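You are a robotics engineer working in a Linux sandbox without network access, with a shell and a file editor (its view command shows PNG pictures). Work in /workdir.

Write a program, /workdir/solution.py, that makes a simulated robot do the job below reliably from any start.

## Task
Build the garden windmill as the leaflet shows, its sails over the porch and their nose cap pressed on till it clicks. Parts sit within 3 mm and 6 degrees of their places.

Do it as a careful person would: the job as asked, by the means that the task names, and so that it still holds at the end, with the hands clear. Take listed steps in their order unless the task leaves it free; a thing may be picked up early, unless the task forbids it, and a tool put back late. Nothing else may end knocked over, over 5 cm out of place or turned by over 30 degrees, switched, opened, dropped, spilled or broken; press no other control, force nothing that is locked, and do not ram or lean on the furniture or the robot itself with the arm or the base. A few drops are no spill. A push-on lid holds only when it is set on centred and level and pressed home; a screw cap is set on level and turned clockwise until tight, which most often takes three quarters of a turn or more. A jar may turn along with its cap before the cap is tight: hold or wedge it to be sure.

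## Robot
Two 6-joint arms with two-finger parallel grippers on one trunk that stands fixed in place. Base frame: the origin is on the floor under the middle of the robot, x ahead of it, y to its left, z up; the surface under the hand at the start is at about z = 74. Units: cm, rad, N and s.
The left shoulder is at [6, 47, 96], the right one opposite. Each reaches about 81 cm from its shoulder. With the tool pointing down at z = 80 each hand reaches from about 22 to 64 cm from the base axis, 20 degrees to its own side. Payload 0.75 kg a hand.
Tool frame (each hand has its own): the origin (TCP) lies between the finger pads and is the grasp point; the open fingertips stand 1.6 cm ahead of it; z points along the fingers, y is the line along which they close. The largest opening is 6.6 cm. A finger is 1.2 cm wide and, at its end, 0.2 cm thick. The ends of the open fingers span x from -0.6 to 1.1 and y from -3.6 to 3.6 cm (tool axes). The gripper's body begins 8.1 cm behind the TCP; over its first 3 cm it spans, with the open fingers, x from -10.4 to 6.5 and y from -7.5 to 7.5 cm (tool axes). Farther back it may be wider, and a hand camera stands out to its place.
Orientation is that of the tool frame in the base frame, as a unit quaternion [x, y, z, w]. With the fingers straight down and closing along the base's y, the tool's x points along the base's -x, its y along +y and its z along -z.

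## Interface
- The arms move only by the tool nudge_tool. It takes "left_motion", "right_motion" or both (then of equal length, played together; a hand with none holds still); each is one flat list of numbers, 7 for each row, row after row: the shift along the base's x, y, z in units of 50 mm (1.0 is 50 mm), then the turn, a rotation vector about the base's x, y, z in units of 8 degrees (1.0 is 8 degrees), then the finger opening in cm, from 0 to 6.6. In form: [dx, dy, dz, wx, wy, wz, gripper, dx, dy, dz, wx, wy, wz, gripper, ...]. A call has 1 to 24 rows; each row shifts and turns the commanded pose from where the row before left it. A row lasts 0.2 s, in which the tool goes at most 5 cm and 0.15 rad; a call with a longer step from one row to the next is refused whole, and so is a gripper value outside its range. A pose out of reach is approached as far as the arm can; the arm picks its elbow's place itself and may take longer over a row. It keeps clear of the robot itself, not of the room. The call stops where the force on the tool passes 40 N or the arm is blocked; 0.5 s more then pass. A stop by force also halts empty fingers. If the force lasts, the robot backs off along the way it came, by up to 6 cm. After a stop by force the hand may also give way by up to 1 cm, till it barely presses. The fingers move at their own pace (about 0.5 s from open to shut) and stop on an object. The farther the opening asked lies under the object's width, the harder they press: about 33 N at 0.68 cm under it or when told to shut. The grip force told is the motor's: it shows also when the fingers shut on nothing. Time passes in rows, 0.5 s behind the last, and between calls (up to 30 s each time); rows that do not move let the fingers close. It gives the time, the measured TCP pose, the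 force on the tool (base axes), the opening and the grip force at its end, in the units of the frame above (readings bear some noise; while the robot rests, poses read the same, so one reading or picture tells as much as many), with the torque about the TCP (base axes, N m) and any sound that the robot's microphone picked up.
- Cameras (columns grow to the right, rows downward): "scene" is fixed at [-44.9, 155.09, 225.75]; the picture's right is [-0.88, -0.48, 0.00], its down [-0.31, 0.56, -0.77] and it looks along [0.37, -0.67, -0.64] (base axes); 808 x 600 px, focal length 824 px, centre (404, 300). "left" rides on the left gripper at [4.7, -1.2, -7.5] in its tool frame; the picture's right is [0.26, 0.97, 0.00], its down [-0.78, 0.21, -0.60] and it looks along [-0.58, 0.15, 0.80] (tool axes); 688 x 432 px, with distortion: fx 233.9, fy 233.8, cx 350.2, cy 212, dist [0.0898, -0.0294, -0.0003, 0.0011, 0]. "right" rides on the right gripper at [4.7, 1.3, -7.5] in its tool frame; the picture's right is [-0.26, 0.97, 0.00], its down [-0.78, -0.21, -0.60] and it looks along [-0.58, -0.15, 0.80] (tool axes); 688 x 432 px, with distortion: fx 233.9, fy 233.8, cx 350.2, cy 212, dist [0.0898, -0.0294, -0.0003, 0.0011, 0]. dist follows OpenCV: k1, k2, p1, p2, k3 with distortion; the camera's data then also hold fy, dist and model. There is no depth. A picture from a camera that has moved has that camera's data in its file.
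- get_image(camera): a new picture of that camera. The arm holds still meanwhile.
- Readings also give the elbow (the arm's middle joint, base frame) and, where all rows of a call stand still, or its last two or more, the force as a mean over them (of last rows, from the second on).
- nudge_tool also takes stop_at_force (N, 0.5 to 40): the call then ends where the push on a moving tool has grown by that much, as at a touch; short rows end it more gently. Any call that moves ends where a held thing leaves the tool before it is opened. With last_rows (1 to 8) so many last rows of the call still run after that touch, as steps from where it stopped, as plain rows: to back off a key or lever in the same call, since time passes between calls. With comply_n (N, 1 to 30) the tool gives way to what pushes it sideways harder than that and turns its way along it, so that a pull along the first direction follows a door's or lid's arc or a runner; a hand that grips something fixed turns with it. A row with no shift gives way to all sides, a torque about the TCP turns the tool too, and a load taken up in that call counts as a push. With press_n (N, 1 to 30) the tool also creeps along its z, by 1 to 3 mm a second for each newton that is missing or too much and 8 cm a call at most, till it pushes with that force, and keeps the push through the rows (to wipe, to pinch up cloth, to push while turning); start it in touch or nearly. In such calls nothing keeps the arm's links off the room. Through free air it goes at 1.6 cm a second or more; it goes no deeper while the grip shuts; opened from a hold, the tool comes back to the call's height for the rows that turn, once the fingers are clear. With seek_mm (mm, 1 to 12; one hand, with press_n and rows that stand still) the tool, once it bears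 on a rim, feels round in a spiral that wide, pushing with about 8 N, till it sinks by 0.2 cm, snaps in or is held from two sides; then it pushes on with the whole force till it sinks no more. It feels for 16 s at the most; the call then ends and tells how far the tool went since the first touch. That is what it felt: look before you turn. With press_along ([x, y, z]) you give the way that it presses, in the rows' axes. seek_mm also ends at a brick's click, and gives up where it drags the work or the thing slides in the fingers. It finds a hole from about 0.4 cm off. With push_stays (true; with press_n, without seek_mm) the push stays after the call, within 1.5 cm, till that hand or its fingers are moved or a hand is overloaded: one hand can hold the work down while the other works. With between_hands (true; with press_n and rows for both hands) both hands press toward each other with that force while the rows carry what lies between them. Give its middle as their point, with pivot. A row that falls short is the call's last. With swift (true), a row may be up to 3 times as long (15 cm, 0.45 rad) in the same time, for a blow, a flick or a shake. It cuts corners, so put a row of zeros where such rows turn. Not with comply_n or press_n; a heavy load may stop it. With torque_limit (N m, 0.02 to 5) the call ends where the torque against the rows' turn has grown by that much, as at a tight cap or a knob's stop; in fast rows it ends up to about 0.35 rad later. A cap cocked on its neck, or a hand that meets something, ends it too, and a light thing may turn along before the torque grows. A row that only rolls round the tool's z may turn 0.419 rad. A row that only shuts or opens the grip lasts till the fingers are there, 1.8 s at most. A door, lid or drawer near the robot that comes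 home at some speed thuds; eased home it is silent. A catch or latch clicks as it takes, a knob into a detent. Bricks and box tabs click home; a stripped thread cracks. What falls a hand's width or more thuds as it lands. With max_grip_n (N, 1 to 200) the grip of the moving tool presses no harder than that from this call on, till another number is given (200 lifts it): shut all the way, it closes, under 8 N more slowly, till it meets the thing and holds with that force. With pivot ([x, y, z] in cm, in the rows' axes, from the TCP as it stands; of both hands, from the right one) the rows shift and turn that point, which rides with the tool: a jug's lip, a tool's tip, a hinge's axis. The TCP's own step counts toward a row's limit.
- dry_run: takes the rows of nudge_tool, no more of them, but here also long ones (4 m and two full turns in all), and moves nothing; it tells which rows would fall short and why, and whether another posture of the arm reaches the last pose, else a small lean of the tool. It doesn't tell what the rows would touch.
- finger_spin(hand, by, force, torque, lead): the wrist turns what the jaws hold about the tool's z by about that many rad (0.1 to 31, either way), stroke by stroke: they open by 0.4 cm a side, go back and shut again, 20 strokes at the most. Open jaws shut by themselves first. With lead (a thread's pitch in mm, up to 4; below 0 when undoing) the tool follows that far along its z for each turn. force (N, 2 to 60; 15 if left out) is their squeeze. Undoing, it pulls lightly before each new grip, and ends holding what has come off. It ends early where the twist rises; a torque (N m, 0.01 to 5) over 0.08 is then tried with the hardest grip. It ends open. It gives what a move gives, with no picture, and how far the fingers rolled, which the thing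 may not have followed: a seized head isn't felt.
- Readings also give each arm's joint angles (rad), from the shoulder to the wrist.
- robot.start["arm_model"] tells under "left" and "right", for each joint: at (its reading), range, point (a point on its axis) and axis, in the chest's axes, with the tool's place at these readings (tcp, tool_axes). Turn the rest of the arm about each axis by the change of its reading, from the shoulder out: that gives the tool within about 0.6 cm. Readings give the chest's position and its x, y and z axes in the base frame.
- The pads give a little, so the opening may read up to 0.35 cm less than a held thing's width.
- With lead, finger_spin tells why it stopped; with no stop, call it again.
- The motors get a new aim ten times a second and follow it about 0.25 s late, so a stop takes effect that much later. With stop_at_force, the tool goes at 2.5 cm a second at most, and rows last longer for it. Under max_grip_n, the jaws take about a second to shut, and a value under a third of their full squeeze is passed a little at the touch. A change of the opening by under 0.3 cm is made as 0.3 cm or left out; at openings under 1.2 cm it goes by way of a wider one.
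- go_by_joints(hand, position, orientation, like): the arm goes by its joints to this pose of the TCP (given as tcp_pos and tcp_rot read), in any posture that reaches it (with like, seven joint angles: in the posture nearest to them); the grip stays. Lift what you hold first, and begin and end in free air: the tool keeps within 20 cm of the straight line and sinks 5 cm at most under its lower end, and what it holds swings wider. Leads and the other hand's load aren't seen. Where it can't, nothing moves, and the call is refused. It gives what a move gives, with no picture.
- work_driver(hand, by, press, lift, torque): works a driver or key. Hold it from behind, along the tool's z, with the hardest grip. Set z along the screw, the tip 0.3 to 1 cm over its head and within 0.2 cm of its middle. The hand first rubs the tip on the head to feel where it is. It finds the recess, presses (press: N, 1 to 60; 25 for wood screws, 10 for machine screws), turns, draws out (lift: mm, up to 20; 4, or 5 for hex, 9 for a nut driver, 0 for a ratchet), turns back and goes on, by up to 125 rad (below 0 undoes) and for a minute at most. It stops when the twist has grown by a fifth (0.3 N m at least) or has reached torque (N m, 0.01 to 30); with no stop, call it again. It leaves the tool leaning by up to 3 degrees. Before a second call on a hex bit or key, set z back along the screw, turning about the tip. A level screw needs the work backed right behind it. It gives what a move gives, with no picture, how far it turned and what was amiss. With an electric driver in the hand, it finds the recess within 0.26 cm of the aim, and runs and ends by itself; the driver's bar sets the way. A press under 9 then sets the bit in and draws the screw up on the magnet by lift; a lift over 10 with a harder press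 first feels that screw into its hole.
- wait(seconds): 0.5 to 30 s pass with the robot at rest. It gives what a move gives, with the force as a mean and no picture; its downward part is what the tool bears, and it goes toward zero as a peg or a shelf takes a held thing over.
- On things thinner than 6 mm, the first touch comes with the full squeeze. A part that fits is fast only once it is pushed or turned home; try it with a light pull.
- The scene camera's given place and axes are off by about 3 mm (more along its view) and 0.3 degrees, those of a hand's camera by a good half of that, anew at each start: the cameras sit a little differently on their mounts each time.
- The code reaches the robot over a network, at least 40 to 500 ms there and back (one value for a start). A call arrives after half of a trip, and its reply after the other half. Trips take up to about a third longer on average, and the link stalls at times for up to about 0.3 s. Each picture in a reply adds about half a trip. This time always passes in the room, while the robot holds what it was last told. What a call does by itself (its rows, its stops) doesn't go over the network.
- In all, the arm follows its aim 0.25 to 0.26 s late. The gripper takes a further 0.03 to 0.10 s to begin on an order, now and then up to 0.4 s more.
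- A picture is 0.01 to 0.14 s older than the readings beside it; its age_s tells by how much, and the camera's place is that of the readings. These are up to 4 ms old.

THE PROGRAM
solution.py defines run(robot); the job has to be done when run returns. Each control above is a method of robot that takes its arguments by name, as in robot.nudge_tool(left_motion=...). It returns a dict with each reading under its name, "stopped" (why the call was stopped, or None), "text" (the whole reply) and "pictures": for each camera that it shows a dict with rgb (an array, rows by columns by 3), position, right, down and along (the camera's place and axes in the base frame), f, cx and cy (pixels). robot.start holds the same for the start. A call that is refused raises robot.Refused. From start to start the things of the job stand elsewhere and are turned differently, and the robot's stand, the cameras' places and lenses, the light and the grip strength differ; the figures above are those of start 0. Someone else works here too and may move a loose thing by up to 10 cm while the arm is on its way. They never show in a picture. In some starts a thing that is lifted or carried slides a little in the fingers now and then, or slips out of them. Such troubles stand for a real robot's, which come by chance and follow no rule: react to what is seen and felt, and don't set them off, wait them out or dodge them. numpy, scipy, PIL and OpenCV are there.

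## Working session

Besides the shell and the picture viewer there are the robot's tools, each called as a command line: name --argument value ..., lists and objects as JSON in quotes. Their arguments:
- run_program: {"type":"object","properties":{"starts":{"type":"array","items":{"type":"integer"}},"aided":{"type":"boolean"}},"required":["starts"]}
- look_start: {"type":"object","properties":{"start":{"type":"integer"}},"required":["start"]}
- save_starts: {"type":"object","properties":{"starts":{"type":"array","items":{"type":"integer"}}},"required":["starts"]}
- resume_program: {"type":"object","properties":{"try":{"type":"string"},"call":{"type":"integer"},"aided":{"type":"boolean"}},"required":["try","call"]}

Start 0 reads:
time: 0.0
left_tcp_pos: [26.14, 12.63, 109.09]
left_tcp_rot: [0.0, 1.0, 0.004, -0.003]
left_wrist_force: [-0.5, -0.2, 1.0]
left_moment: [0.02, 0.01, 0.0]
left_grip_width: 6.59
left_gripper_force: 0.0
left_joint angles: [1.04, 0.148, 0.0, 1.279, 0.002, 1.723, 1.04]
left_elbow: [11.2, 38.1, 124.79]
right_tcp_pos: [34.15, -9.21, 102.13]
right_tcp_rot: [-0.001, 1.0, -0.006, -0.004]
right_wrist_force: [-0.2, 0.4, 0.1]
right_moment: [0.04, 0.0, -0.04]
right_grip_width: 6.59
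right_gripper_force: 0.0
right_joint angles: [0.93, 0.412, 0.0, 1.126, 0.0, 1.62, 0.929]
right_elbow: [16.38, -33.0, 121.11]
chest position: [0.0, -0.01, 95.99]
chest axes: [[1.0, 0.0, 0.0], [0.0, 1.0, 0.0], [0.0, 0.0, 1.0]]
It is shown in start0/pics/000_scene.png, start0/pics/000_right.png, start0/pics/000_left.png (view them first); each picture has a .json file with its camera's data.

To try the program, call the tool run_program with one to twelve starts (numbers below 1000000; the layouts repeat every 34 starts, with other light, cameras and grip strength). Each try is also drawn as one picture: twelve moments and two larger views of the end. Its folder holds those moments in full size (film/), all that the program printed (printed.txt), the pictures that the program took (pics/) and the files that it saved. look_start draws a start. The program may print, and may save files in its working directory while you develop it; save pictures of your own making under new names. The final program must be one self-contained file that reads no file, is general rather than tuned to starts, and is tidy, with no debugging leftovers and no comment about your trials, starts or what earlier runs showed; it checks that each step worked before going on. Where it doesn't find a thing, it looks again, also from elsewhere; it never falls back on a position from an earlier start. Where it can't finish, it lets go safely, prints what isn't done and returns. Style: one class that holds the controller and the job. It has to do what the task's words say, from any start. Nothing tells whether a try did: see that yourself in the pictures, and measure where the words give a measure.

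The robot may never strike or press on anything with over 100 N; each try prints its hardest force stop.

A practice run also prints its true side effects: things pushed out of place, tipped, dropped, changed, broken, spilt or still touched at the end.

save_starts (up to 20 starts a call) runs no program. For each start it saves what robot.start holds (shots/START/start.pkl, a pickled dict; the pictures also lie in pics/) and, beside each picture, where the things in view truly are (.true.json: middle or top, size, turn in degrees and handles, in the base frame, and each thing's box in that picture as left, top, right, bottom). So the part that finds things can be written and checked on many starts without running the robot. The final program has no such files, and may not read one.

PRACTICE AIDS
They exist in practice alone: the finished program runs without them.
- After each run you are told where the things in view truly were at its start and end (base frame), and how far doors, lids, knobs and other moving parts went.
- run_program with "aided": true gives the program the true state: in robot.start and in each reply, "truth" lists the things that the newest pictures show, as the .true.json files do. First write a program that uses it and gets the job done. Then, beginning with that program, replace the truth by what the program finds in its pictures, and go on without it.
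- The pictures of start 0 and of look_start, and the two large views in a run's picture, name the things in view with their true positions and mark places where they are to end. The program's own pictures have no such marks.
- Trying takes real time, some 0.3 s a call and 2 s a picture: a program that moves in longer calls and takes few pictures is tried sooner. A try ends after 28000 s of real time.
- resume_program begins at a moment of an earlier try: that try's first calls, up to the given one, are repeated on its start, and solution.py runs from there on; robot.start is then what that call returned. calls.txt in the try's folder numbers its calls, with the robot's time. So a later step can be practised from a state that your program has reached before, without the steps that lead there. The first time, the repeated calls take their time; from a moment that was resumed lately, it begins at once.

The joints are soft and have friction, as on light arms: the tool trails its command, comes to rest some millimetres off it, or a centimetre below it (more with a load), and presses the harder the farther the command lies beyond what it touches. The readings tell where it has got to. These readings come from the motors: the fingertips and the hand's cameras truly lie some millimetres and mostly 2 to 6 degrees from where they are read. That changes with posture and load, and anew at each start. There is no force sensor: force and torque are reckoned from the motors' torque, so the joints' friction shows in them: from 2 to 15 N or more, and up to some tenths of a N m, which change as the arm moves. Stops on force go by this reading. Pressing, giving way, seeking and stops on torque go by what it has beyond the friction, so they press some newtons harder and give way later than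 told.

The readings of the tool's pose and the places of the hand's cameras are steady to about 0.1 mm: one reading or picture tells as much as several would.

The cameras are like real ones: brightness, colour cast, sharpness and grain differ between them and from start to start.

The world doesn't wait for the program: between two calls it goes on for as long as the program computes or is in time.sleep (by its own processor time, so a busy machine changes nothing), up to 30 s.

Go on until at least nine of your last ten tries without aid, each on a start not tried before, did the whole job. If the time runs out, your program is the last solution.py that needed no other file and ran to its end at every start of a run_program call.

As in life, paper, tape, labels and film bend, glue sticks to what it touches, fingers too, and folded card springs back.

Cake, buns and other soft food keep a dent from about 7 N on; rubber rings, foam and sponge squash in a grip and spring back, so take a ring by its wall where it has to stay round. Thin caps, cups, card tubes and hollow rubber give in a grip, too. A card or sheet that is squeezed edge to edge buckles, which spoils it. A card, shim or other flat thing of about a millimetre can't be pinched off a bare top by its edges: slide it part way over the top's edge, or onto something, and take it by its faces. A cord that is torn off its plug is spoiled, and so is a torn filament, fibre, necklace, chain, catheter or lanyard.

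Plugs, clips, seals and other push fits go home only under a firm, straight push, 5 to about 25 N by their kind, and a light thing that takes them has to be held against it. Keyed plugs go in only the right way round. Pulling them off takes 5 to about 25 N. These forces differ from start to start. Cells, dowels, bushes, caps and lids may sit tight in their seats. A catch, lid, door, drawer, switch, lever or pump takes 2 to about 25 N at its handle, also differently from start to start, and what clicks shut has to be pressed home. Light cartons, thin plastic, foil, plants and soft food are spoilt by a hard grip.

```bash
cd /workdir; ls -laR . | head -50; for f in start0/pics/*.json; do echo $f; cat $f; echo; done; nproc; free -g; python3 -c "import cv2, numpy, scipy; print(cv2.__version__, numpy.__version__, scipy.__version__)"; pip list 2>/dev/null
```

```text
.:
total 16
drwxr-xr-x  4 agent agent 4096 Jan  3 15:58 .
drwxr-xr-x 22 root  root  4096 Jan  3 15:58 ..
drwxr-xr-x  2 agent agent 4096 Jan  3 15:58 pics
drwxr-xr-x  3 agent agent 4096 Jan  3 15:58 start0

./pics:
total 8
drwxr-xr-x 2 agent agent 4096 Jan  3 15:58 .
drwxr-xr-x 4 agent agent 4096 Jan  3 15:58 ..

./start0:
total 12
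drwxr-xr-x 3 agent agent 4096 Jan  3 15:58 .
drwxr-xr-x 4 agent agent 4096 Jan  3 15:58 ..
drwxr-xr-x 2 agent agent 4096 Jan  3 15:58 pics

./start0/pics:
total 1600
drwxr-xr-x 2 agent agent   4096 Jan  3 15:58 .
drwxr-xr-x 3 agent agent   4096 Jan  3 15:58 ..
-rw-r--r-- 1 agent agent    273 Jan  1  1970 000_left.json
-rw-r--r-- 1 agent agent 467555 Jan  1  1970 000_left.png
-rw-r--r-- 1 agent agent    273 Jan  1  1970 000_right.json
-rw-r--r-- 1 agent agent 416034 Jan  1  1970 000_right.png
-rw-r--r-- 1 agent agent    197 Jan  1  1970 000_scene.json
-rw-r--r-- 1 agent agent 726966 Jan  1  1970 000_scene.png
start0/pics/000_left.json
{"position": [21.56, 11.17, 116.39], "right": [-0.2545, 0.967, 0.0089], "down": [0.7789, 0.1996, 0.5945], "along": [0.5732, 0.1582, -0.804], "f": 233.9, "cx": 350.2, "cy": 212.0, "fy": 233.8, "dist": [0.0898, -0.0294, -0.0003, 0.0011, 0], "model": "radial", "age_s": 0.041}
start0/pics/000_right.json
{"position": [29.57, -7.87, 109.6], "right": [0.2567, 0.9664, -0.015], "down": [0.7812, -0.1984, 0.592], "along": [0.569, -0.1637, -0.8058], "f": 233.9, "cx": 350.2, "cy": 212.0, "fy": 233.8, "dist": [0.0898, -0.0294, -0.0003, 0.0011, 0], "model": "radial", "age_s": 0.018}
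start0/pics/000_scene.json
{"position": [-44.9, 155.09, 225.75], "right": [-0.875, -0.4841, 0.0], "down": [-0.3096, 0.5595, -0.7689], "along": [0.3722, -0.6727, -0.6394], "f": 824.2, "cx": 404.0, "cy": 300.0, "age_s": 0.067}
2
               total        used        free      shared  buff/cache   available
Mem:               3           0           3           0           0           3
Swap:              0           0           0
4.12.0 2.3.5 1.16.1
```

View /workdir/start0/pics/000_scene.png

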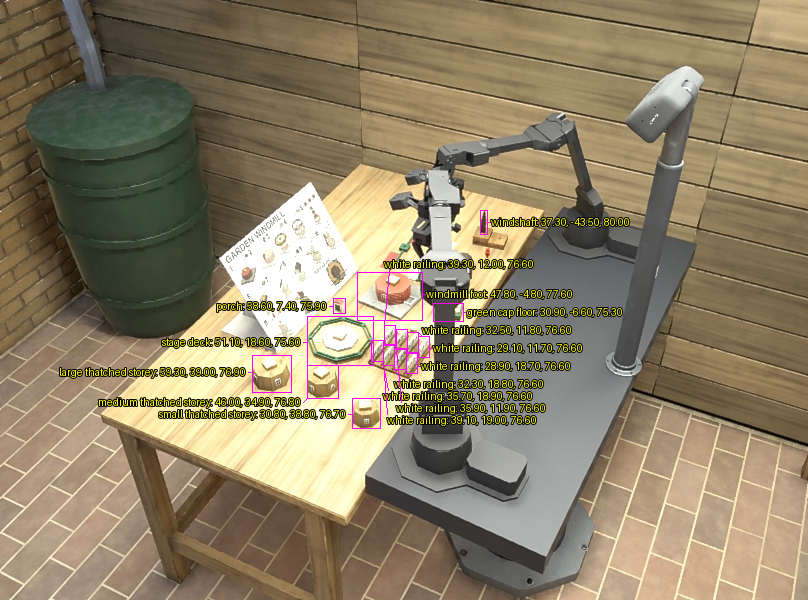

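View /workdir/start0/pics/000_right.png

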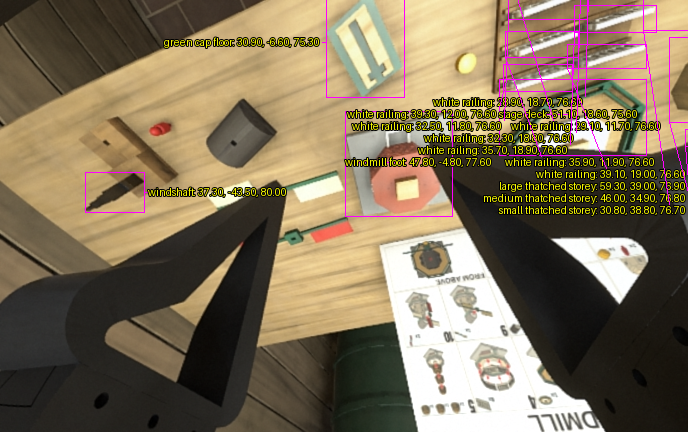

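View /workdir/start0/pics/000_left.png

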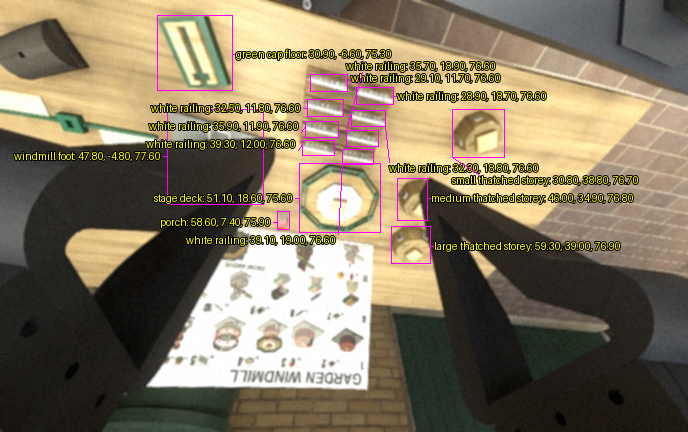

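save_starts --starts '[0,1,2,3,4,5,6,7,8,9,10,11,12,13,14,15,16,17,18,19]'

```text
shots/0: start.pkl, pics/000_scene.true.json, pics/000_right.true.json, pics/000_left.true.json
shots/1: start.pkl, pics/000_scene.true.json, pics/000_right.true.json, pics/000_left.true.json
shots/2: start.pkl, pics/000_scene.true.json, pics/000_right.true.json, pics/000_left.true.json
shots/3: start.pkl, pics/000_scene.true.json, pics/000_right.true.json, pics/000_left.true.json
shots/4: start.pkl, pics/000_scene.true.json, pics/000_right.true.json, pics/000_left.true.json
shots/5: start.pkl, pics/000_scene.true.json, pics/000_right.true.json, pics/000_left.true.json
shots/6: start.pkl, pics/000_scene.true.json, pics/000_right.true.json, pics/000_left.true.json
shots/7: start.pkl, pics/000_scene.true.json, pics/000_right.true.json, pics/000_left.true.json
shots/8: start.pkl, pics/000_scene.true.json, pics/000_right.true.json, pics/000_left.true.json
shots/9: start.pkl, pics/000_scene.true.json, pics/000_right.true.json, pics/000_left.true.json
shots/10: start.pkl, pics/000_scene.true.json, pics/000_right.true.json, pics/000_left.true.json
shots/11: start.pkl, pics/000_scene.true.json, pics/000_right.true.json, pics/000_left.true.json
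shots/12: start.pkl, pics/000_scene.true.json, pics/000_right.true.json, pics/000_left.true.json
shots/13: start.pkl, pics/000_scene.true.json, pics/000_right.true.json, pics/000_left.true.json
shots/14: start.pkl, pics/000_scene.true.json, pics/000_right.true.json, pics/000_left.true.json
shots/15: start.pkl, pics/000_scene.true.json, pics/000_right.true.json, pics/000_left.true.json
shots/16: start.pkl, pics/000_scene.true.json, pics/000_right.true.json, pics/000_left.true.json
shots/17: start.pkl, pics/000_scene.true.json, pics/000_right.true.json, pics/000_left.true.json
shots/18: start.pkl, pics/000_scene.true.json, pics/000_right.true.json, pics/000_left.true.json
shots/19: start.pkl, pics/000_scene.true.json, pics/000_right.true.json, pics/000_left.true.json
```

```bash
cd /workdir; ls -la shots/0 shots/0/pics; cat shots/0/pics/*true.json; python3 -c "
import pickle
d=pickle.load(open('shots/0/start.pkl','rb'))
for k,v in d.items():
    if k=='pictures':
        for c,p in v.items():
            print(c,{kk:(vv if kk!='rgb' else vv.shape) for kk,vv in p.items()})
    else: print(k,':',v)
"
```

```text
shots/0:
total 3180
drwxr-xr-x  3 agent agent    4096 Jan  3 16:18 .
drwxr-xr-x 22 agent agent    4096 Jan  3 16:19 ..
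drwxr-xr-x  2 agent agent    4096 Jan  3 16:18 pics
-rw-r--r--  1 agent agent 3242574 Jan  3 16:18 start.pkl

shots/0/pics:
total 1588
drwxr-xr-x 2 agent agent   4096 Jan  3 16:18 .
drwxr-xr-x 3 agent agent   4096 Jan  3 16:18 ..
-rw-r--r-- 1 agent agent    273 Jan  1  1970 000_left.json
-rw-r--r-- 1 agent agent 462436 Jan  1  1970 000_left.png
-rw-r--r-- 1 agent agent   2634 Jan  1  1970 000_left.true.json
-rw-r--r-- 1 agent agent    273 Jan  1  1970 000_right.json
-rw-r--r-- 1 agent agent 407808 Jan  1  1970 000_right.png
-rw-r--r-- 1 agent agent   2623 Jan  1  1970 000_right.true.json
-rw-r--r-- 1 agent agent    197 Jan  1  1970 000_scene.json
-rw-r--r-- 1 agent agent 718955 Jan  1  1970 000_scene.png
-rw-r--r-- 1 agent agent   2669 Jan  1  1970 000_scene.true.json
{"time_s": 0.0, "things": [{"name": "windmill foot", "centre": [47.8, -4.8, 77.6], "size": [15.0, 15.0, 7.2], "yaw": -94.0, "tilt": 0, "foot_top_z": [74.0, 81.2], "box": [167, 109, 263, 204]}, {"name": "porch", "centre": [58.6, 7.4, 75.9], "size": [2.6, 1.8, 3.9], "yaw": -173.0, "tilt": 0, "foot_top_z": [74.0, 77.9], "box": [277, 211, 289, 229]}, {"name": "stage deck", "centre": [51.1, 18.6, 75.6], "size": [16.6, 16.6, 3.2], "yaw": -86.0, "tilt": 0, "foot_top_z": [74.0, 77.2], "box": [299, 163, 380, 232]}, {"name": "white railing", "centre": [28.9, 18.7, 76.6], "size": [5.4, 0.5, 3.2], "yaw": -89.0, "tilt": 0, "foot_top_z": [75.0, 78.2], "box": [356, 87, 393, 104]}, {"name": "white railing", "centre": [29.1, 11.7, 76.6], "size": [5.4, 0.5, 3.2], "yaw": -89.0, "tilt": 0, "foot_top_z": [75.0, 78.2], "box": [310, 74, 347, 91]}, {"name": "white railing", "centre": [32.3, 18.8, 76.6], "size": [5.4, 0.5, 3.2], "yaw": -89.0, "tilt": 0, "foot_top_z": [75.0, 78.2], "box": [351, 110, 385, 126]}, {"name": "white railing",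 "centre": [32.5, 11.8, 76.6], "size": [5.4, 0.5, 3.2], "yaw": -89.0, "tilt": 0, "foot_top_z": [75.0, 78.2], "box": [307, 99, 343, 116]}, {"name": "white railing", "centre": [35.7, 18.9, 76.6], "size": [5.4, 0.5, 3.2], "yaw": -89.0, "tilt": 0, "foot_top_z": [75.0, 78.2], "box": [346, 130, 378, 146]}, {"name": "white railing", "centre": [35.9, 11.9, 76.6], "size": [5.4, 0.5, 3.2], "yaw": -89.0, "tilt": 0, "foot_top_z": [75.0, 78.2], "box": [305, 121, 338, 137]}, {"name": "white railing", "centre": [39.1, 19.0, 76.6], "size": [5.4, 0.5, 3.2], "yaw": -89.0, "tilt": 0, "foot_top_z": [75.0, 78.2], "box": [342, 149, 373, 164]}, {"name": "white railing", "centre": [39.3, 12.0, 76.6], "size": [5.4, 0.5, 3.2], "yaw": -89.0, "tilt": 0, "foot_top_z": [75.0, 78.2], "box": [302, 140, 334, 155]}, {"name": "large thatched storey", "centre": [59.3, 39.0, 76.9], "size": [9.2, 9.2, 5.8], "yaw": -27.0, "tilt": 0, "foot_top_z": [74.0, 79.8], "box": [391, 226, 430, 263]}, {"name": "medium thatched storey", "centre": [46.0, 34.9, 76.8], "size": [8.0, 8.0, 5.6], "yaw": 79.0, "tilt": 0, "foot_top_z": [74.0, 79.6], "box": [397, 178, 427, 220]}, {"name": "small thatched storey", "centre": [30.8, 38.8, 76.7], "size": [6.8, 6.8, 5.4], "yaw": -144.0, "tilt": 0, "foot_top_z": [74.0, 79.4], "box": [452, 109, 504, 157]}, {"name": "green cap floor", "centre": [30.9, -6.6, 75.3], "size": [5.8, 7.8, 2.6], "yaw": 108.0, "tilt": 0, "foot_top_z": [74.0, 76.6], "box": [157, 15, 232, 90]}, {"name": "windshaft", "centre": [37.3, -43.5, 80.0], "size": [2.0, 1.6, 10.9], "yaw": -79.0, "tilt": 0, "foot_top_z": [74.6, 85.5]}]}{"time_s": 0.0, "things": [{"name": "windmill foot", "centre": [47.8, -4.8, 77.6], "size": [15.0, 15.0, 7.2], "yaw": -94.0, "tilt": 0, "foot_top_z": [74.0, 81.2], "box": [345, 111, 452, 216]},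 {"name": "porch", "centre": [58.6, 7.4, 75.9], "size": [2.6, 1.8, 3.9], "yaw": -173.0, "tilt": 0, "foot_top_z": [74.0, 77.9]}, {"name": "stage deck", "centre": [51.1, 18.6, 75.6], "size": [16.6, 16.6, 3.2], "yaw": -86.0, "tilt": 0, "foot_top_z": [74.0, 77.2], "box": [499, 79, 646, 155]}, {"name": "white railing", "centre": [28.9, 18.7, 76.6], "size": [5.4, 0.5, 3.2], "yaw": -89.0, "tilt": 0, "foot_top_z": [75.0, 78.2], "box": [589, -90, 672, -40]}, {"name": "white railing", "centre": [29.1, 11.7, 76.6], "size": [5.4, 0.5, 3.2], "yaw": -89.0, "tilt": 0, "foot_top_z": [75.0, 78.2], "box": [511, -60, 595, -22]}, {"name": "white railing", "centre": [32.3, 18.8, 76.6], "size": [5.4, 0.5, 3.2], "yaw": -89.0, "tilt": 0, "foot_top_z": [75.0, 78.2], "box": [580, -41, 666, -4]}, {"name": "white railing", "centre": [32.5, 11.8, 76.6], "size": [5.4, 0.5, 3.2], "yaw": -89.0, "tilt": 0, "foot_top_z": [75.0, 78.2], "box": [508, -11, 587, 19]}, {"name": "white railing", "centre": [35.7, 18.9, 76.6], "size": [5.4, 0.5, 3.2], "yaw": -89.0, "tilt": 0, "foot_top_z": [75.0, 78.2], "box": [574, 5, 656, 32]}, {"name": "white railing", "centre": [35.9, 11.9, 76.6], "size": [5.4, 0.5, 3.2], "yaw": -89.0, "tilt": 0, "foot_top_z": [75.0, 78.2], "box": [505, 31, 578, 57]}, {"name": "white railing", "centre": [39.1, 19.0, 76.6], "size": [5.4, 0.5, 3.2], "yaw": -89.0, "tilt": 0, "foot_top_z": [75.0, 78.2], "box": [567, 44, 646, 68]}, {"name": "white railing", "centre": [39.3, 12.0, 76.6], "size": [5.4, 0.5, 3.2], "yaw": -89.0, "tilt": 0, "foot_top_z": [75.0, 78.2], "box": [503, 64, 572, 91]}, {"name": "large thatched storey", "centre": [59.3, 39.0, 76.9], "size": [9.2, 9.2, 5.8], "yaw": -27.0, "tilt": 0, "foot_top_z": [74.0, 79.8], "box": [685, 129, 724, 146]}, {"name": "medium thatched storey", "centre":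 [46.0, 34.9, 76.8], "size": [8.0, 8.0, 5.6], "yaw": 79.0, "tilt": 0, "foot_top_z": [74.0, 79.6], "box": [669, 37, 760, 122]}, {"name": "small thatched storey", "centre": [30.8, 38.8, 76.7], "size": [6.8, 6.8, 5.4], "yaw": -144.0, "tilt": 0, "foot_top_z": [74.0, 79.4], "box": [643, -10, 696, 30]}, {"name": "green cap floor", "centre": [30.9, -6.6, 75.3], "size": [5.8, 7.8, 2.6], "yaw": 108.0, "tilt": 0, "foot_top_z": [74.0, 76.6], "box": [326, -8, 404, 97]}, {"name": "windshaft", "centre": [37.3, -43.5, 80.0], "size": [2.0, 1.6, 10.9], "yaw": -79.0, "tilt": 0, "foot_top_z": [74.6, 85.5], "box": [85, 172, 144, 212]}]}{"time_s": 0.0, "things": [{"name": "windmill foot", "centre": [47.8, -4.8, 77.6], "size": [15.0, 15.0, 7.2], "yaw": -94.0, "tilt": 0, "foot_top_z": [74.0, 81.2], "box": [357, 272, 422, 320]}, {"name": "porch", "centre": [58.6, 7.4, 75.9], "size": [2.6, 1.8, 3.9], "yaw": -173.0, "tilt": 0, "foot_top_z": [74.0, 77.9], "box": [333, 298, 345, 313]}, {"name": "stage deck", "centre": [51.1, 18.6, 75.6], "size": [16.6, 16.6, 3.2], "yaw": -86.0, "tilt": 0, "foot_top_z": [74.0, 77.2], "box": [307, 316, 373, 365]}, {"name": "white railing", "centre": [28.9, 18.7, 76.6], "size": [5.4, 0.5, 3.2], "yaw": -89.0, "tilt": 0, "foot_top_z": [75.0, 78.2], "box": [406, 352, 417, 373]}, {"name": "white railing", "centre": [29.1, 11.7, 76.6], "size": [5.4, 0.5, 3.2], "yaw": -89.0, "tilt": 0, "foot_top_z": [75.0, 78.2], "box": [418, 336, 429, 357]}, {"name": "white railing", "centre": [32.3, 18.8, 76.6], "size": [5.4, 0.5, 3.2], "yaw": -89.0, "tilt": 0, "foot_top_z": [75.0, 78.2], "box": [394, 348, 406, 369]}, {"name": "white railing", "centre": [32.5, 11.8, 76.6], "size": [5.4, 0.5, 3.2], "yaw": -89.0, "tilt": 0, "foot_top_z": [75.0, 78.2], "box": [407, 332, 418, 353]}, {"name":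 "white railing", "centre": [35.7, 18.9, 76.6], "size": [5.4, 0.5, 3.2], "yaw": -89.0, "tilt": 0, "foot_top_z": [75.0, 78.2], "box": [383, 344, 394, 365]}, {"name": "white railing", "centre": [35.9, 11.9, 76.6], "size": [5.4, 0.5, 3.2], "yaw": -89.0, "tilt": 0, "foot_top_z": [75.0, 78.2], "box": [396, 329, 407, 349]}, {"name": "white railing", "centre": [39.1, 19.0, 76.6], "size": [5.4, 0.5, 3.2], "yaw": -89.0, "tilt": 0, "foot_top_z": [75.0, 78.2], "box": [371, 340, 383, 361]}, {"name": "white railing", "centre": [39.3, 12.0, 76.6], "size": [5.4, 0.5, 3.2], "yaw": -89.0, "tilt": 0, "foot_top_z": [75.0, 78.2], "box": [384, 325, 395, 345]}, {"name": "large thatched storey", "centre": [59.3, 39.0, 76.9], "size": [9.2, 9.2, 5.8], "yaw": -27.0, "tilt": 0, "foot_top_z": [74.0, 79.8], "box": [252, 355, 291, 392]}, {"name": "medium thatched storey", "centre": [46.0, 34.9, 76.8], "size": [8.0, 8.0, 5.6], "yaw": 79.0, "tilt": 0, "foot_top_z": [74.0, 79.6], "box": [307, 365, 338, 398]}, {"name": "small thatched storey", "centre": [30.8, 38.8, 76.7], "size": [6.8, 6.8, 5.4], "yaw": -144.0, "tilt": 0, "foot_top_z": [74.0, 79.4], "box": [352, 398, 380, 428]}, {"name": "green cap floor", "centre": [30.9, -6.6, 75.3], "size": [5.8, 7.8, 2.6], "yaw": 108.0, "tilt": 0, "foot_top_z": [74.0, 76.6], "box": [433, 303, 463, 321]}, {"name": "windshaft", "centre": [37.3, -43.5, 80.0], "size": [2.0, 1.6, 10.9], "yaw": -79.0, "tilt": 0, "foot_top_z": [74.6, 85.5], "box": [480, 210, 487, 234]}]}stopped : None
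text : time: 0.0
left_tcp_pos: [26.14, 12.63, 109.09]
left_tcp_rot: [0.0, 1.0, 0.004, -0.003]
left_wrist_force: [-0.5, -0.2, 1.0]
left_moment: [0.02, 0.01, 0.0]
left_grip_width: 6.59
left_gripper_force: 0.0
left_joint angles: [1.04, 0.148, 0.0, 1.279, 0.002, 1.723, 1.04]
left_elbow: [11.2, 38.1, 124.79]
right_tcp_pos: [34.15, -9.21, 102.13]
right_tcp_rot: [-0.001, 1.0, -0.006, -0.004]
right_wrist_force: [-0.2, 0.4, 0.1]
right_moment: [0.04, 0.0, -0.04]
right_grip_width: 6.59
right_gripper_force: 0.0
right_joint angles: [0.93, 0.412, 0.0, 1.126, 0.0, 1.62, 0.929]
right_elbow: [16.38, -33.0, 121.11]
chest position: [0.0, -0.01, 95.99]
chest axes: [[1.0, 0.0, 0.0], [0.0, 1.0, 0.0], [0.0, 0.0, 1.0]]
time : 0.0
left_tcp_pos : [26.14, 12.63, 109.09]
left_tcp_rot : [0.0, 1.0, 0.004, -0.003]
left_wrist_force : [-0.5, -0.2, 1.0]
left_moment : [0.02, 0.01, 0.0]
left_grip_width : 6.59
left_gripper_force : 0.0
left_joint angles : [1.04, 0.148, 0.0, 1.279, 0.002, 1.723, 1.04]
left_elbow : [11.2, 38.1, 124.79]
right_tcp_pos : [34.15, -9.21, 102.13]
right_tcp_rot : [-0.001, 1.0, -0.006, -0.004]
right_wrist_force : [-0.2, 0.4, 0.1]
right_moment : [0.04, 0.0, -0.04]
right_grip_width : 6.59
right_gripper_force : 0.0
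right_joint angles : [0.93, 0.412, 0.0, 1.126, 0.0, 1.62, 0.929]
right_elbow : [16.38, -33.0, 121.11]
chest position : [0.0, -0.01, 95.99]
chest axes : [[1.0, 0.0, 0.0], [0.0, 1.0, 0.0], [0.0, 0.0, 1.0]]
scene {'position': array([-44.9 , 155.09, 225.75]), 'right': array([-0.875 , -0.4841,  0.    ]), 'down': array([-0.3096,  0.5595, -0.7689]), 'along': array([ 0.3722, -0.6727, -0.6394]), 'f': 824.2, 'cx': 404.0, 'cy': 300.0, 'age_s': 0.067, 'rgb': (600, 808, 3)}
right {'position': array([ 29.57,  -7.87, 109.6 ]), 'right': array([ 0.2567,  0.9664, -0.015 ]), 'down': array([ 0.7812, -0.1984,  0.592 ]), 'along': array([ 0.569 , -0.1637, -0.8058]), 'f': 233.9, 'cx': 350.2, 'cy': 212.0, 'fy': 233.8, 'dist': array([ 0.0898, -0.0294, -0.0003,  0.0011,  0.    ]), 'model': 'radial', 'age_s': 0.018, 'rgb': (432, 688, 3)}
left {'position': array([ 21.56,  11.17, 116.39]), 'right': array([-0.2545,  0.967 ,  0.0089]), 'down': array([0.7789, 0.1996, 0.5945]), 'along': array([ 0.5732,  0.1582, -0.804 ]), 'f': 233.9, 'cx': 350.2, 'cy': 212.0, 'fy': 233.8, 'dist': array([ 0.0898, -0.0294, -0.0003,  0.0011,  0.    ]), 'model': 'radial', 'age_s': 0.041, 'rgb': (432, 688, 3)}
arm_model : {'left': {'at': [1.04022, 0.14835, 0.0, 1.27985, 0.00105, 1.72316, 1.04004], 'range': [[-3.05433, 3.05433], [-1.81514, 1.22173], [0.0, 0.0], [0.03491, 3.10669], [-3.05433, 3.05433], [-1.8326, 2.19911], [-3.05433, 3.05433]], 'point': [[6.0, 47.0, -4.81], [6.0, 47.0, 0.0], [6.0, 47.0, 0.0], [11.22, 38.09, 28.79], [21.24, 21.02, 31.63], [26.25, 12.48, 33.05], [26.19, 12.57, 22.58]], 'axis': [[0.0, 0.0, -1.0], [0.8625, 0.506, 0.0], [0.0, 0.0, 0.0], [0.8625, 0.506, 0.0], [-0.5009, 0.8538, -0.142], [0.8626, 0.5059, -0.001], [0.0058, -0.008, 1.0]], 'slides': [False, False, False, False, False, False, False], 'tcp':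 [26.14, 12.64, 13.08], 'tool_axes': [[-1.0, -0.0004, 0.005], [-0.0004, 1.0, 0.008], [-0.005, 0.008, -1.0]]}, 'right': {'at': [0.93044, 0.41172, 0.0, 1.12609, 0.00052, 1.62036, 0.92852], 'range': [[-3.05433, 3.05433], [-1.81514, 1.22173], [0.0, 0.0], [0.03491, 3.10669], [-3.05433, 3.05433], [-1.8326, 2.19911], [-3.05433, 3.05433]], 'point': [[6.0, -47.0, -4.8], [6.0, -47.0, 0.0], [6.0, -47.0, 0.0], [16.43, -33.0, 25.11], [28.38, -16.97, 25.77], [34.35, -8.95, 26.1], [34.24, -9.09, 15.63]], 'axis': [[0.0, 0.0, 1.0], [-0.8019, 0.5975, 0.0], [0.0, 0.0, 0.0], [-0.8019, 0.5975, 0.0], [0.5971, 0.8015, 0.033], [-0.8019, 0.5974, 0.0006], [-0.0103, -0.0129, -0.9999]], 'slides': [False, False, False, False, False, False, False], 'tcp': [34.15, -9.21, 6.13], 'tool_axes': [[-1.0, -0.0012, 0.0096], [-0.0013, 0.9999, -0.0129], [-0.0095, -0.0129, -0.9999]]}}
```

save_starts --starts '[20,21,22,23,24,25,26,27,28,29,30,31,32,33]'

```text
shots/20: start.pkl, pics/000_scene.true.json, pics/000_right.true.json, pics/000_left.true.json
shots/21: start.pkl, pics/000_scene.true.json, pics/000_right.true.json, pics/000_left.true.json
shots/22: start.pkl, pics/000_scene.true.json, pics/000_right.true.json, pics/000_left.true.json
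shots/23: start.pkl, pics/000_scene.true.json, pics/000_right.true.json, pics/000_left.true.json
shots/24: start.pkl, pics/000_scene.true.json, pics/000_right.true.json, pics/000_left.true.json
shots/25: start.pkl, pics/000_scene.true.json, pics/000_right.true.json, pics/000_left.true.json
shots/26: start.pkl, pics/000_scene.true.json, pics/000_right.true.json, pics/000_left.true.json
shots/27: start.pkl, pics/000_scene.true.json, pics/000_right.true.json, pics/000_left.true.json
shots/28: start.pkl, pics/000_scene.true.json, pics/000_right.true.json, pics/000_left.true.json
shots/29: start.pkl, pics/000_scene.true.json, pics/000_right.true.json, pics/000_left.true.json
shots/30: start.pkl, pics/000_scene.true.json, pics/000_right.true.json, pics/000_left.true.json
shots/31: start.pkl, pics/000_scene.true.json, pics/000_right.true.json, pics/000_left.true.json
shots/32: start.pkl, pics/000_scene.true.json, pics/000_right.true.json, pics/000_left.true.json
shots/33: start.pkl, pics/000_scene.true.json, pics/000_right.true.json, pics/000_left.true.json
```

```bash
cd /workdir; mkdir -p tmp; cat > tmp/crops.py <<'E'
import pickle, cv2, numpy as np, json, sys
ims=[]
for s in range(34):
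    d=pickle.load(open(f'shots/{s}/start.pkl','rb'))
    p=d['pictures']['scene']
    print(s,p['position'],p['along'],p['f'],p['rgb'].shape, d['left_tcp_pos'], d['right_tcp_pos'], d['chest position'], d['arm_model']['left']['point'][1])
    ims.append(cv2.resize(p['rgb'][:,:,::-1],(404,300),interpolation=cv2.INTER_AREA))
while len(ims)%4: ims.append(np.zeros_like(ims[0]))
for k in range(0,36,12):
    rows=[np.hstack(ims[i:i+4]) for i in range(k,k+12,4)]
    cv2.imwrite(f'tmp/all{k}.png',np.vstack(rows))
d=pickle.load(open('shots/0/start.pkl','rb'))
im=d['pictures']['scene']['rgb'][170:440,200:530,::-1]
cv2.imwrite('tmp/s0.png',cv2.resize(im,None,fx=4,fy=4,interpolation=cv2.INTER_CUBIC))
E
python3 tmp/crops.py
```

```text
0 [-44.9  155.09 225.75] [ 0.3722 -0.6727 -0.6394] 824.2 (600, 808, 3) [26.14, 12.63, 109.09] [34.15, -9.21, 102.13] [0.0, -0.01, 95.99] [6.0, 47.0, 0.0]
1 [-14.26  32.88 170.28] [ 0.4707 -0.3167 -0.8235] 688.8 (600, 808, 3) [33.19, 12.43, 101.71] [32.2, -14.76, 105.4] [0.02, 0.01, 96.02] [6.0, 47.0, 0.0]
2 [-51.19  73.88 226.99] [ 0.4822 -0.3769 -0.7909] 824.2 (600, 808, 3) [40.55, 22.91, 98.89] [34.72, -6.97, 100.6] [-0.0, 0.0, 96.0] [6.0, 47.0, 0.0]
3 [ 17.46 -65.36 168.98] [ 0.2642  0.4906 -0.8304] 542.9 (600, 808, 3) [34.75, 6.89, 103.07] [30.09, -18.71, 107.81] [-0.0, 0.02, 95.99] [6.0, 47.0, 0.0]
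4 [ 13.9  113.81 160.15] [ 0.2027 -0.7815 -0.59  ] 824.2 (600, 808, 3) [32.56, 14.1, 105.16] [30.3, -18.43, 109.93] [0.0, 0.0, 96.0] [6.0, 47.0, 0.0]
5 [-1.1000e-01 -4.4540e+01  1.7884e+02] [ 0.3821  0.3854 -0.8399] 740.1 (600, 808, 3) [34.48, 23.68, 102.55] [35.28, -2.86, 96.69] [-0.01, -0.01, 96.01] [6.0, 47.0, 0.0]
6 [ -3.97  91.59 180.88] [ 0.3249 -0.6556 -0.6816] 824.2 (600, 808, 3) [37.27, 19.11, 103.19] [27.14, -10.29, 106.84] [0.01, -0.02, 96.03] [6.0, 47.0, 0.0]
7 [-30.52 -57.31 142.85] [ 0.6334  0.5672 -0.5264] 670.7 (600, 808, 3) [46.48, 35.17, 101.75] [34.57, -7.27, 99.55] [-0.01, 0.0, 96.0] [6.0, 47.0, 0.0]
8 [-17.45  52.05 150.03] [ 0.5719 -0.5    -0.6504] 672.3 (600, 808, 3) [43.14, 28.1, 101.71] [26.89, -10.89, 107.8] [0.0, 0.0, 95.99] [6.0, 47.0, 0.0]
9 [-35.67  55.41 201.85] [ 0.5037 -0.3314 -0.7977] 824.2 (600, 808, 3) [36.26, 20.78, 102.12] [27.58, -9.08, 108.17] [0.02, 0.0, 96.0] [6.0, 47.0, 0.0]
10 [ 23.61 107.4  175.77] [ 0.1096 -0.7448 -0.6582] 824.2 (600, 808, 3) [27.22, 10.22, 107.86] [30.43, -18.26, 108.22] [0.0, 0.02, 96.01] [6.0, 47.0, 0.0]
11 [ 17.21  95.06 180.44] [ 0.1808 -0.6915 -0.6993] 824.2 (600, 808, 3) [34.31, 8.82, 100.02] [35.09, -22.82, 103.13] [-0.0, 0.01, 96.0] [6.0, 47.0, 0.0]
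12 [  3.48 -52.52 176.33] [ 0.3503  0.4688 -0.8109] 701.5 (600, 808, 3) [31.12, 16.85, 105.51] [34.05, -9.58, 99.74] [0.01, -0.0, 96.0] [6.0, 47.0, 0.0]
13 [ 29.09  76.27 154.33] [ 0.2238 -0.6429 -0.7325] 659.4 (600, 808, 3) [31.59, 15.98, 104.71] [32.88, -13.31, 105.25] [0.01, 0.01, 96.0] [6.0, 47.0, 0.0]
14 [ 42.59  68.3  163.07] [ 0.0057 -0.6033 -0.7975] 578.5 (600, 808, 3) [27.54, 9.36, 108.72] [38.53, -16.13, 96.65] [0.0, 0.01, 96.0] [6.0, 47.0, 0.0]
15 [-15.77 -36.18 175.3 ] [ 0.4831  0.3419 -0.8061] 694.5 (600, 808, 3) [38.81, 31.93, 108.8] [35.2, -3.7, 99.85] [0.01, 0.0, 96.0] [6.0, 47.0, 0.0]
16 [-18.36 -70.4  207.3 ] [ 0.4303  0.4019 -0.8083] 824.2 (600, 808, 3) [25.86, 13.02, 108.43] [37.78, -17.81, 99.46] [0.01, -0.01, 96.01] [6.0, 47.0, 0.0]
17 [ 25.22  78.2  150.72] [ 0.1466 -0.7091 -0.6897] 646.3 (600, 808, 3) [31.67, 15.99, 104.24] [36.69, -20.03, 98.96] [-0.02, 0.01, 96.01] [6.0, 47.0, 0.0]
18 [ -9.44  38.19 161.79] [ 0.5497 -0.3521 -0.7575] 647.1 (600, 808, 3) [32.96, 13.03, 105.48] [30.26, -18.46, 107.96] [-0.02, 0.0, 96.0] [6.0, 47.0, 0.0]
19 [-16.12  40.72 168.66] [ 0.5222 -0.2987 -0.7988] 752.0 (600, 808, 3) [35.23, 47.37, 99.48] [35.35, -0.35, 99.35] [0.0, -0.0, 96.01] [6.0, 47.0, 0.0]
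20 [-11.5  -61.05 165.46] [ 0.4647  0.5467 -0.6965] 732.3 (600, 808, 3) [35.93, 21.5, 105.22] [34.74, -6.67, 96.68] [0.0, -0.0, 96.01] [6.0, 47.0, 0.0]
21 [  4.45 -50.53 171.64] [ 0.3343  0.4323 -0.8375] 730.7 (600, 808, 3) [39.31, 14.25, 96.79] [32.74, -13.47, 101.69] [0.01, -0.0, 96.02] [6.0, 47.0, 0.0]
22 [ 33.05  79.81 145.5 ] [ 0.1274 -0.7698 -0.6254] 726.2 (600, 808, 3) [26.37, 12.08, 107.07] [26.89, -10.88, 106.55] [-0.0, 0.02, 96.01] [6.0, 47.0, 0.0]
23 [ -7.23 -56.17 163.09] [ 0.4089  0.5315 -0.7419] 686.6 (600, 808, 3) [36.27, 20.88, 104.83] [27.7, -8.62, 108.36] [-0.01, -0.0, 95.98] [6.0, 47.0, 0.0]
24 [ 29.18 -78.72 166.12] [ 0.1376  0.5422 -0.8289] 667.9 (600, 808, 3) [35.17, 4.16, 101.23] [38.53, -26.31, 106.9] [-0.01, -0.0, 96.02] [6.0, 47.0, 0.0]
25 [  5.72 -65.59 170.23] [ 0.3761  0.5206 -0.7666] 710.5 (600, 808, 3) [33.86, 10.43, 99.52] [38.26, -16.81, 96.78] [0.0, 0.01, 95.99] [6.0, 47.0, 0.0]
26 [ 23.96  87.38 153.55] [ 0.2118 -0.6945 -0.6876] 571.9 (600, 808, 3) [27.04, 10.69, 106.29] [26.83, -10.93, 108.22] [0.01, -0.01, 96.0] [6.0, 47.0, 0.0]
27 [-11.14 115.98 207.92] [ 0.337  -0.6492 -0.6819] 824.2 (600, 808, 3) [34.27, 8.75, 96.68] [37.59, -18.28, 100.68] [0.0, -0.01, 96.01] [6.0, 47.0, 0.0]
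28 [ -0.47 -18.57 221.45] [ 0.2525  0.089  -0.9635] 824.2 (600, 808, 3) [34.73, 6.86, 96.77] [32.08, -15.04, 102.57] [-0.01, 0.01, 95.99] [6.0, 47.0, 0.0]
29 [-57.43  93.81 192.3 ] [ 0.571  -0.5828 -0.5782] 824.2 (600, 808, 3) [33.93, 10.1, 103.78] [29.94, -18.88, 110.01] [-0.0, 0.01, 96.0] [6.0, 47.0, 0.0]
30 [ 24.44  72.26 155.21] [ 0.1391 -0.6753 -0.7243] 701.5 (600, 808, 3) [27.44, 9.33, 105.44] [26.73, -11.21, 107.42] [-0.0, -0.0, 95.99] [6.0, 47.0, 0.0]
31 [ 20.56  76.15 160.8 ] [ 0.1706 -0.6478 -0.7425] 685.7 (600, 808, 3) [31.35, 16.44, 104.02] [34.27, -8.82, 99.44] [-0.0, 0.01, 95.99] [6.0, 47.0, 0.0]
32 [-56.17  65.38 179.18] [ 0.6356 -0.4175 -0.6494] 824.2 (600, 808, 3) [42.75, 40.05, 100.28] [28.76, -3.91, 104.33] [0.01, 0.01, 96.0] [6.0, 47.0, 0.0]
33 [ 38.05 -57.84 170.98] [-0.0018  0.5235 -0.852 ] 565.3 (600, 808, 3) [32.46, 14.34, 101.73] [26.1, -12.7, 109.57] [0.01, 0.02, 96.0] [6.0, 47.0, 0.0]
```

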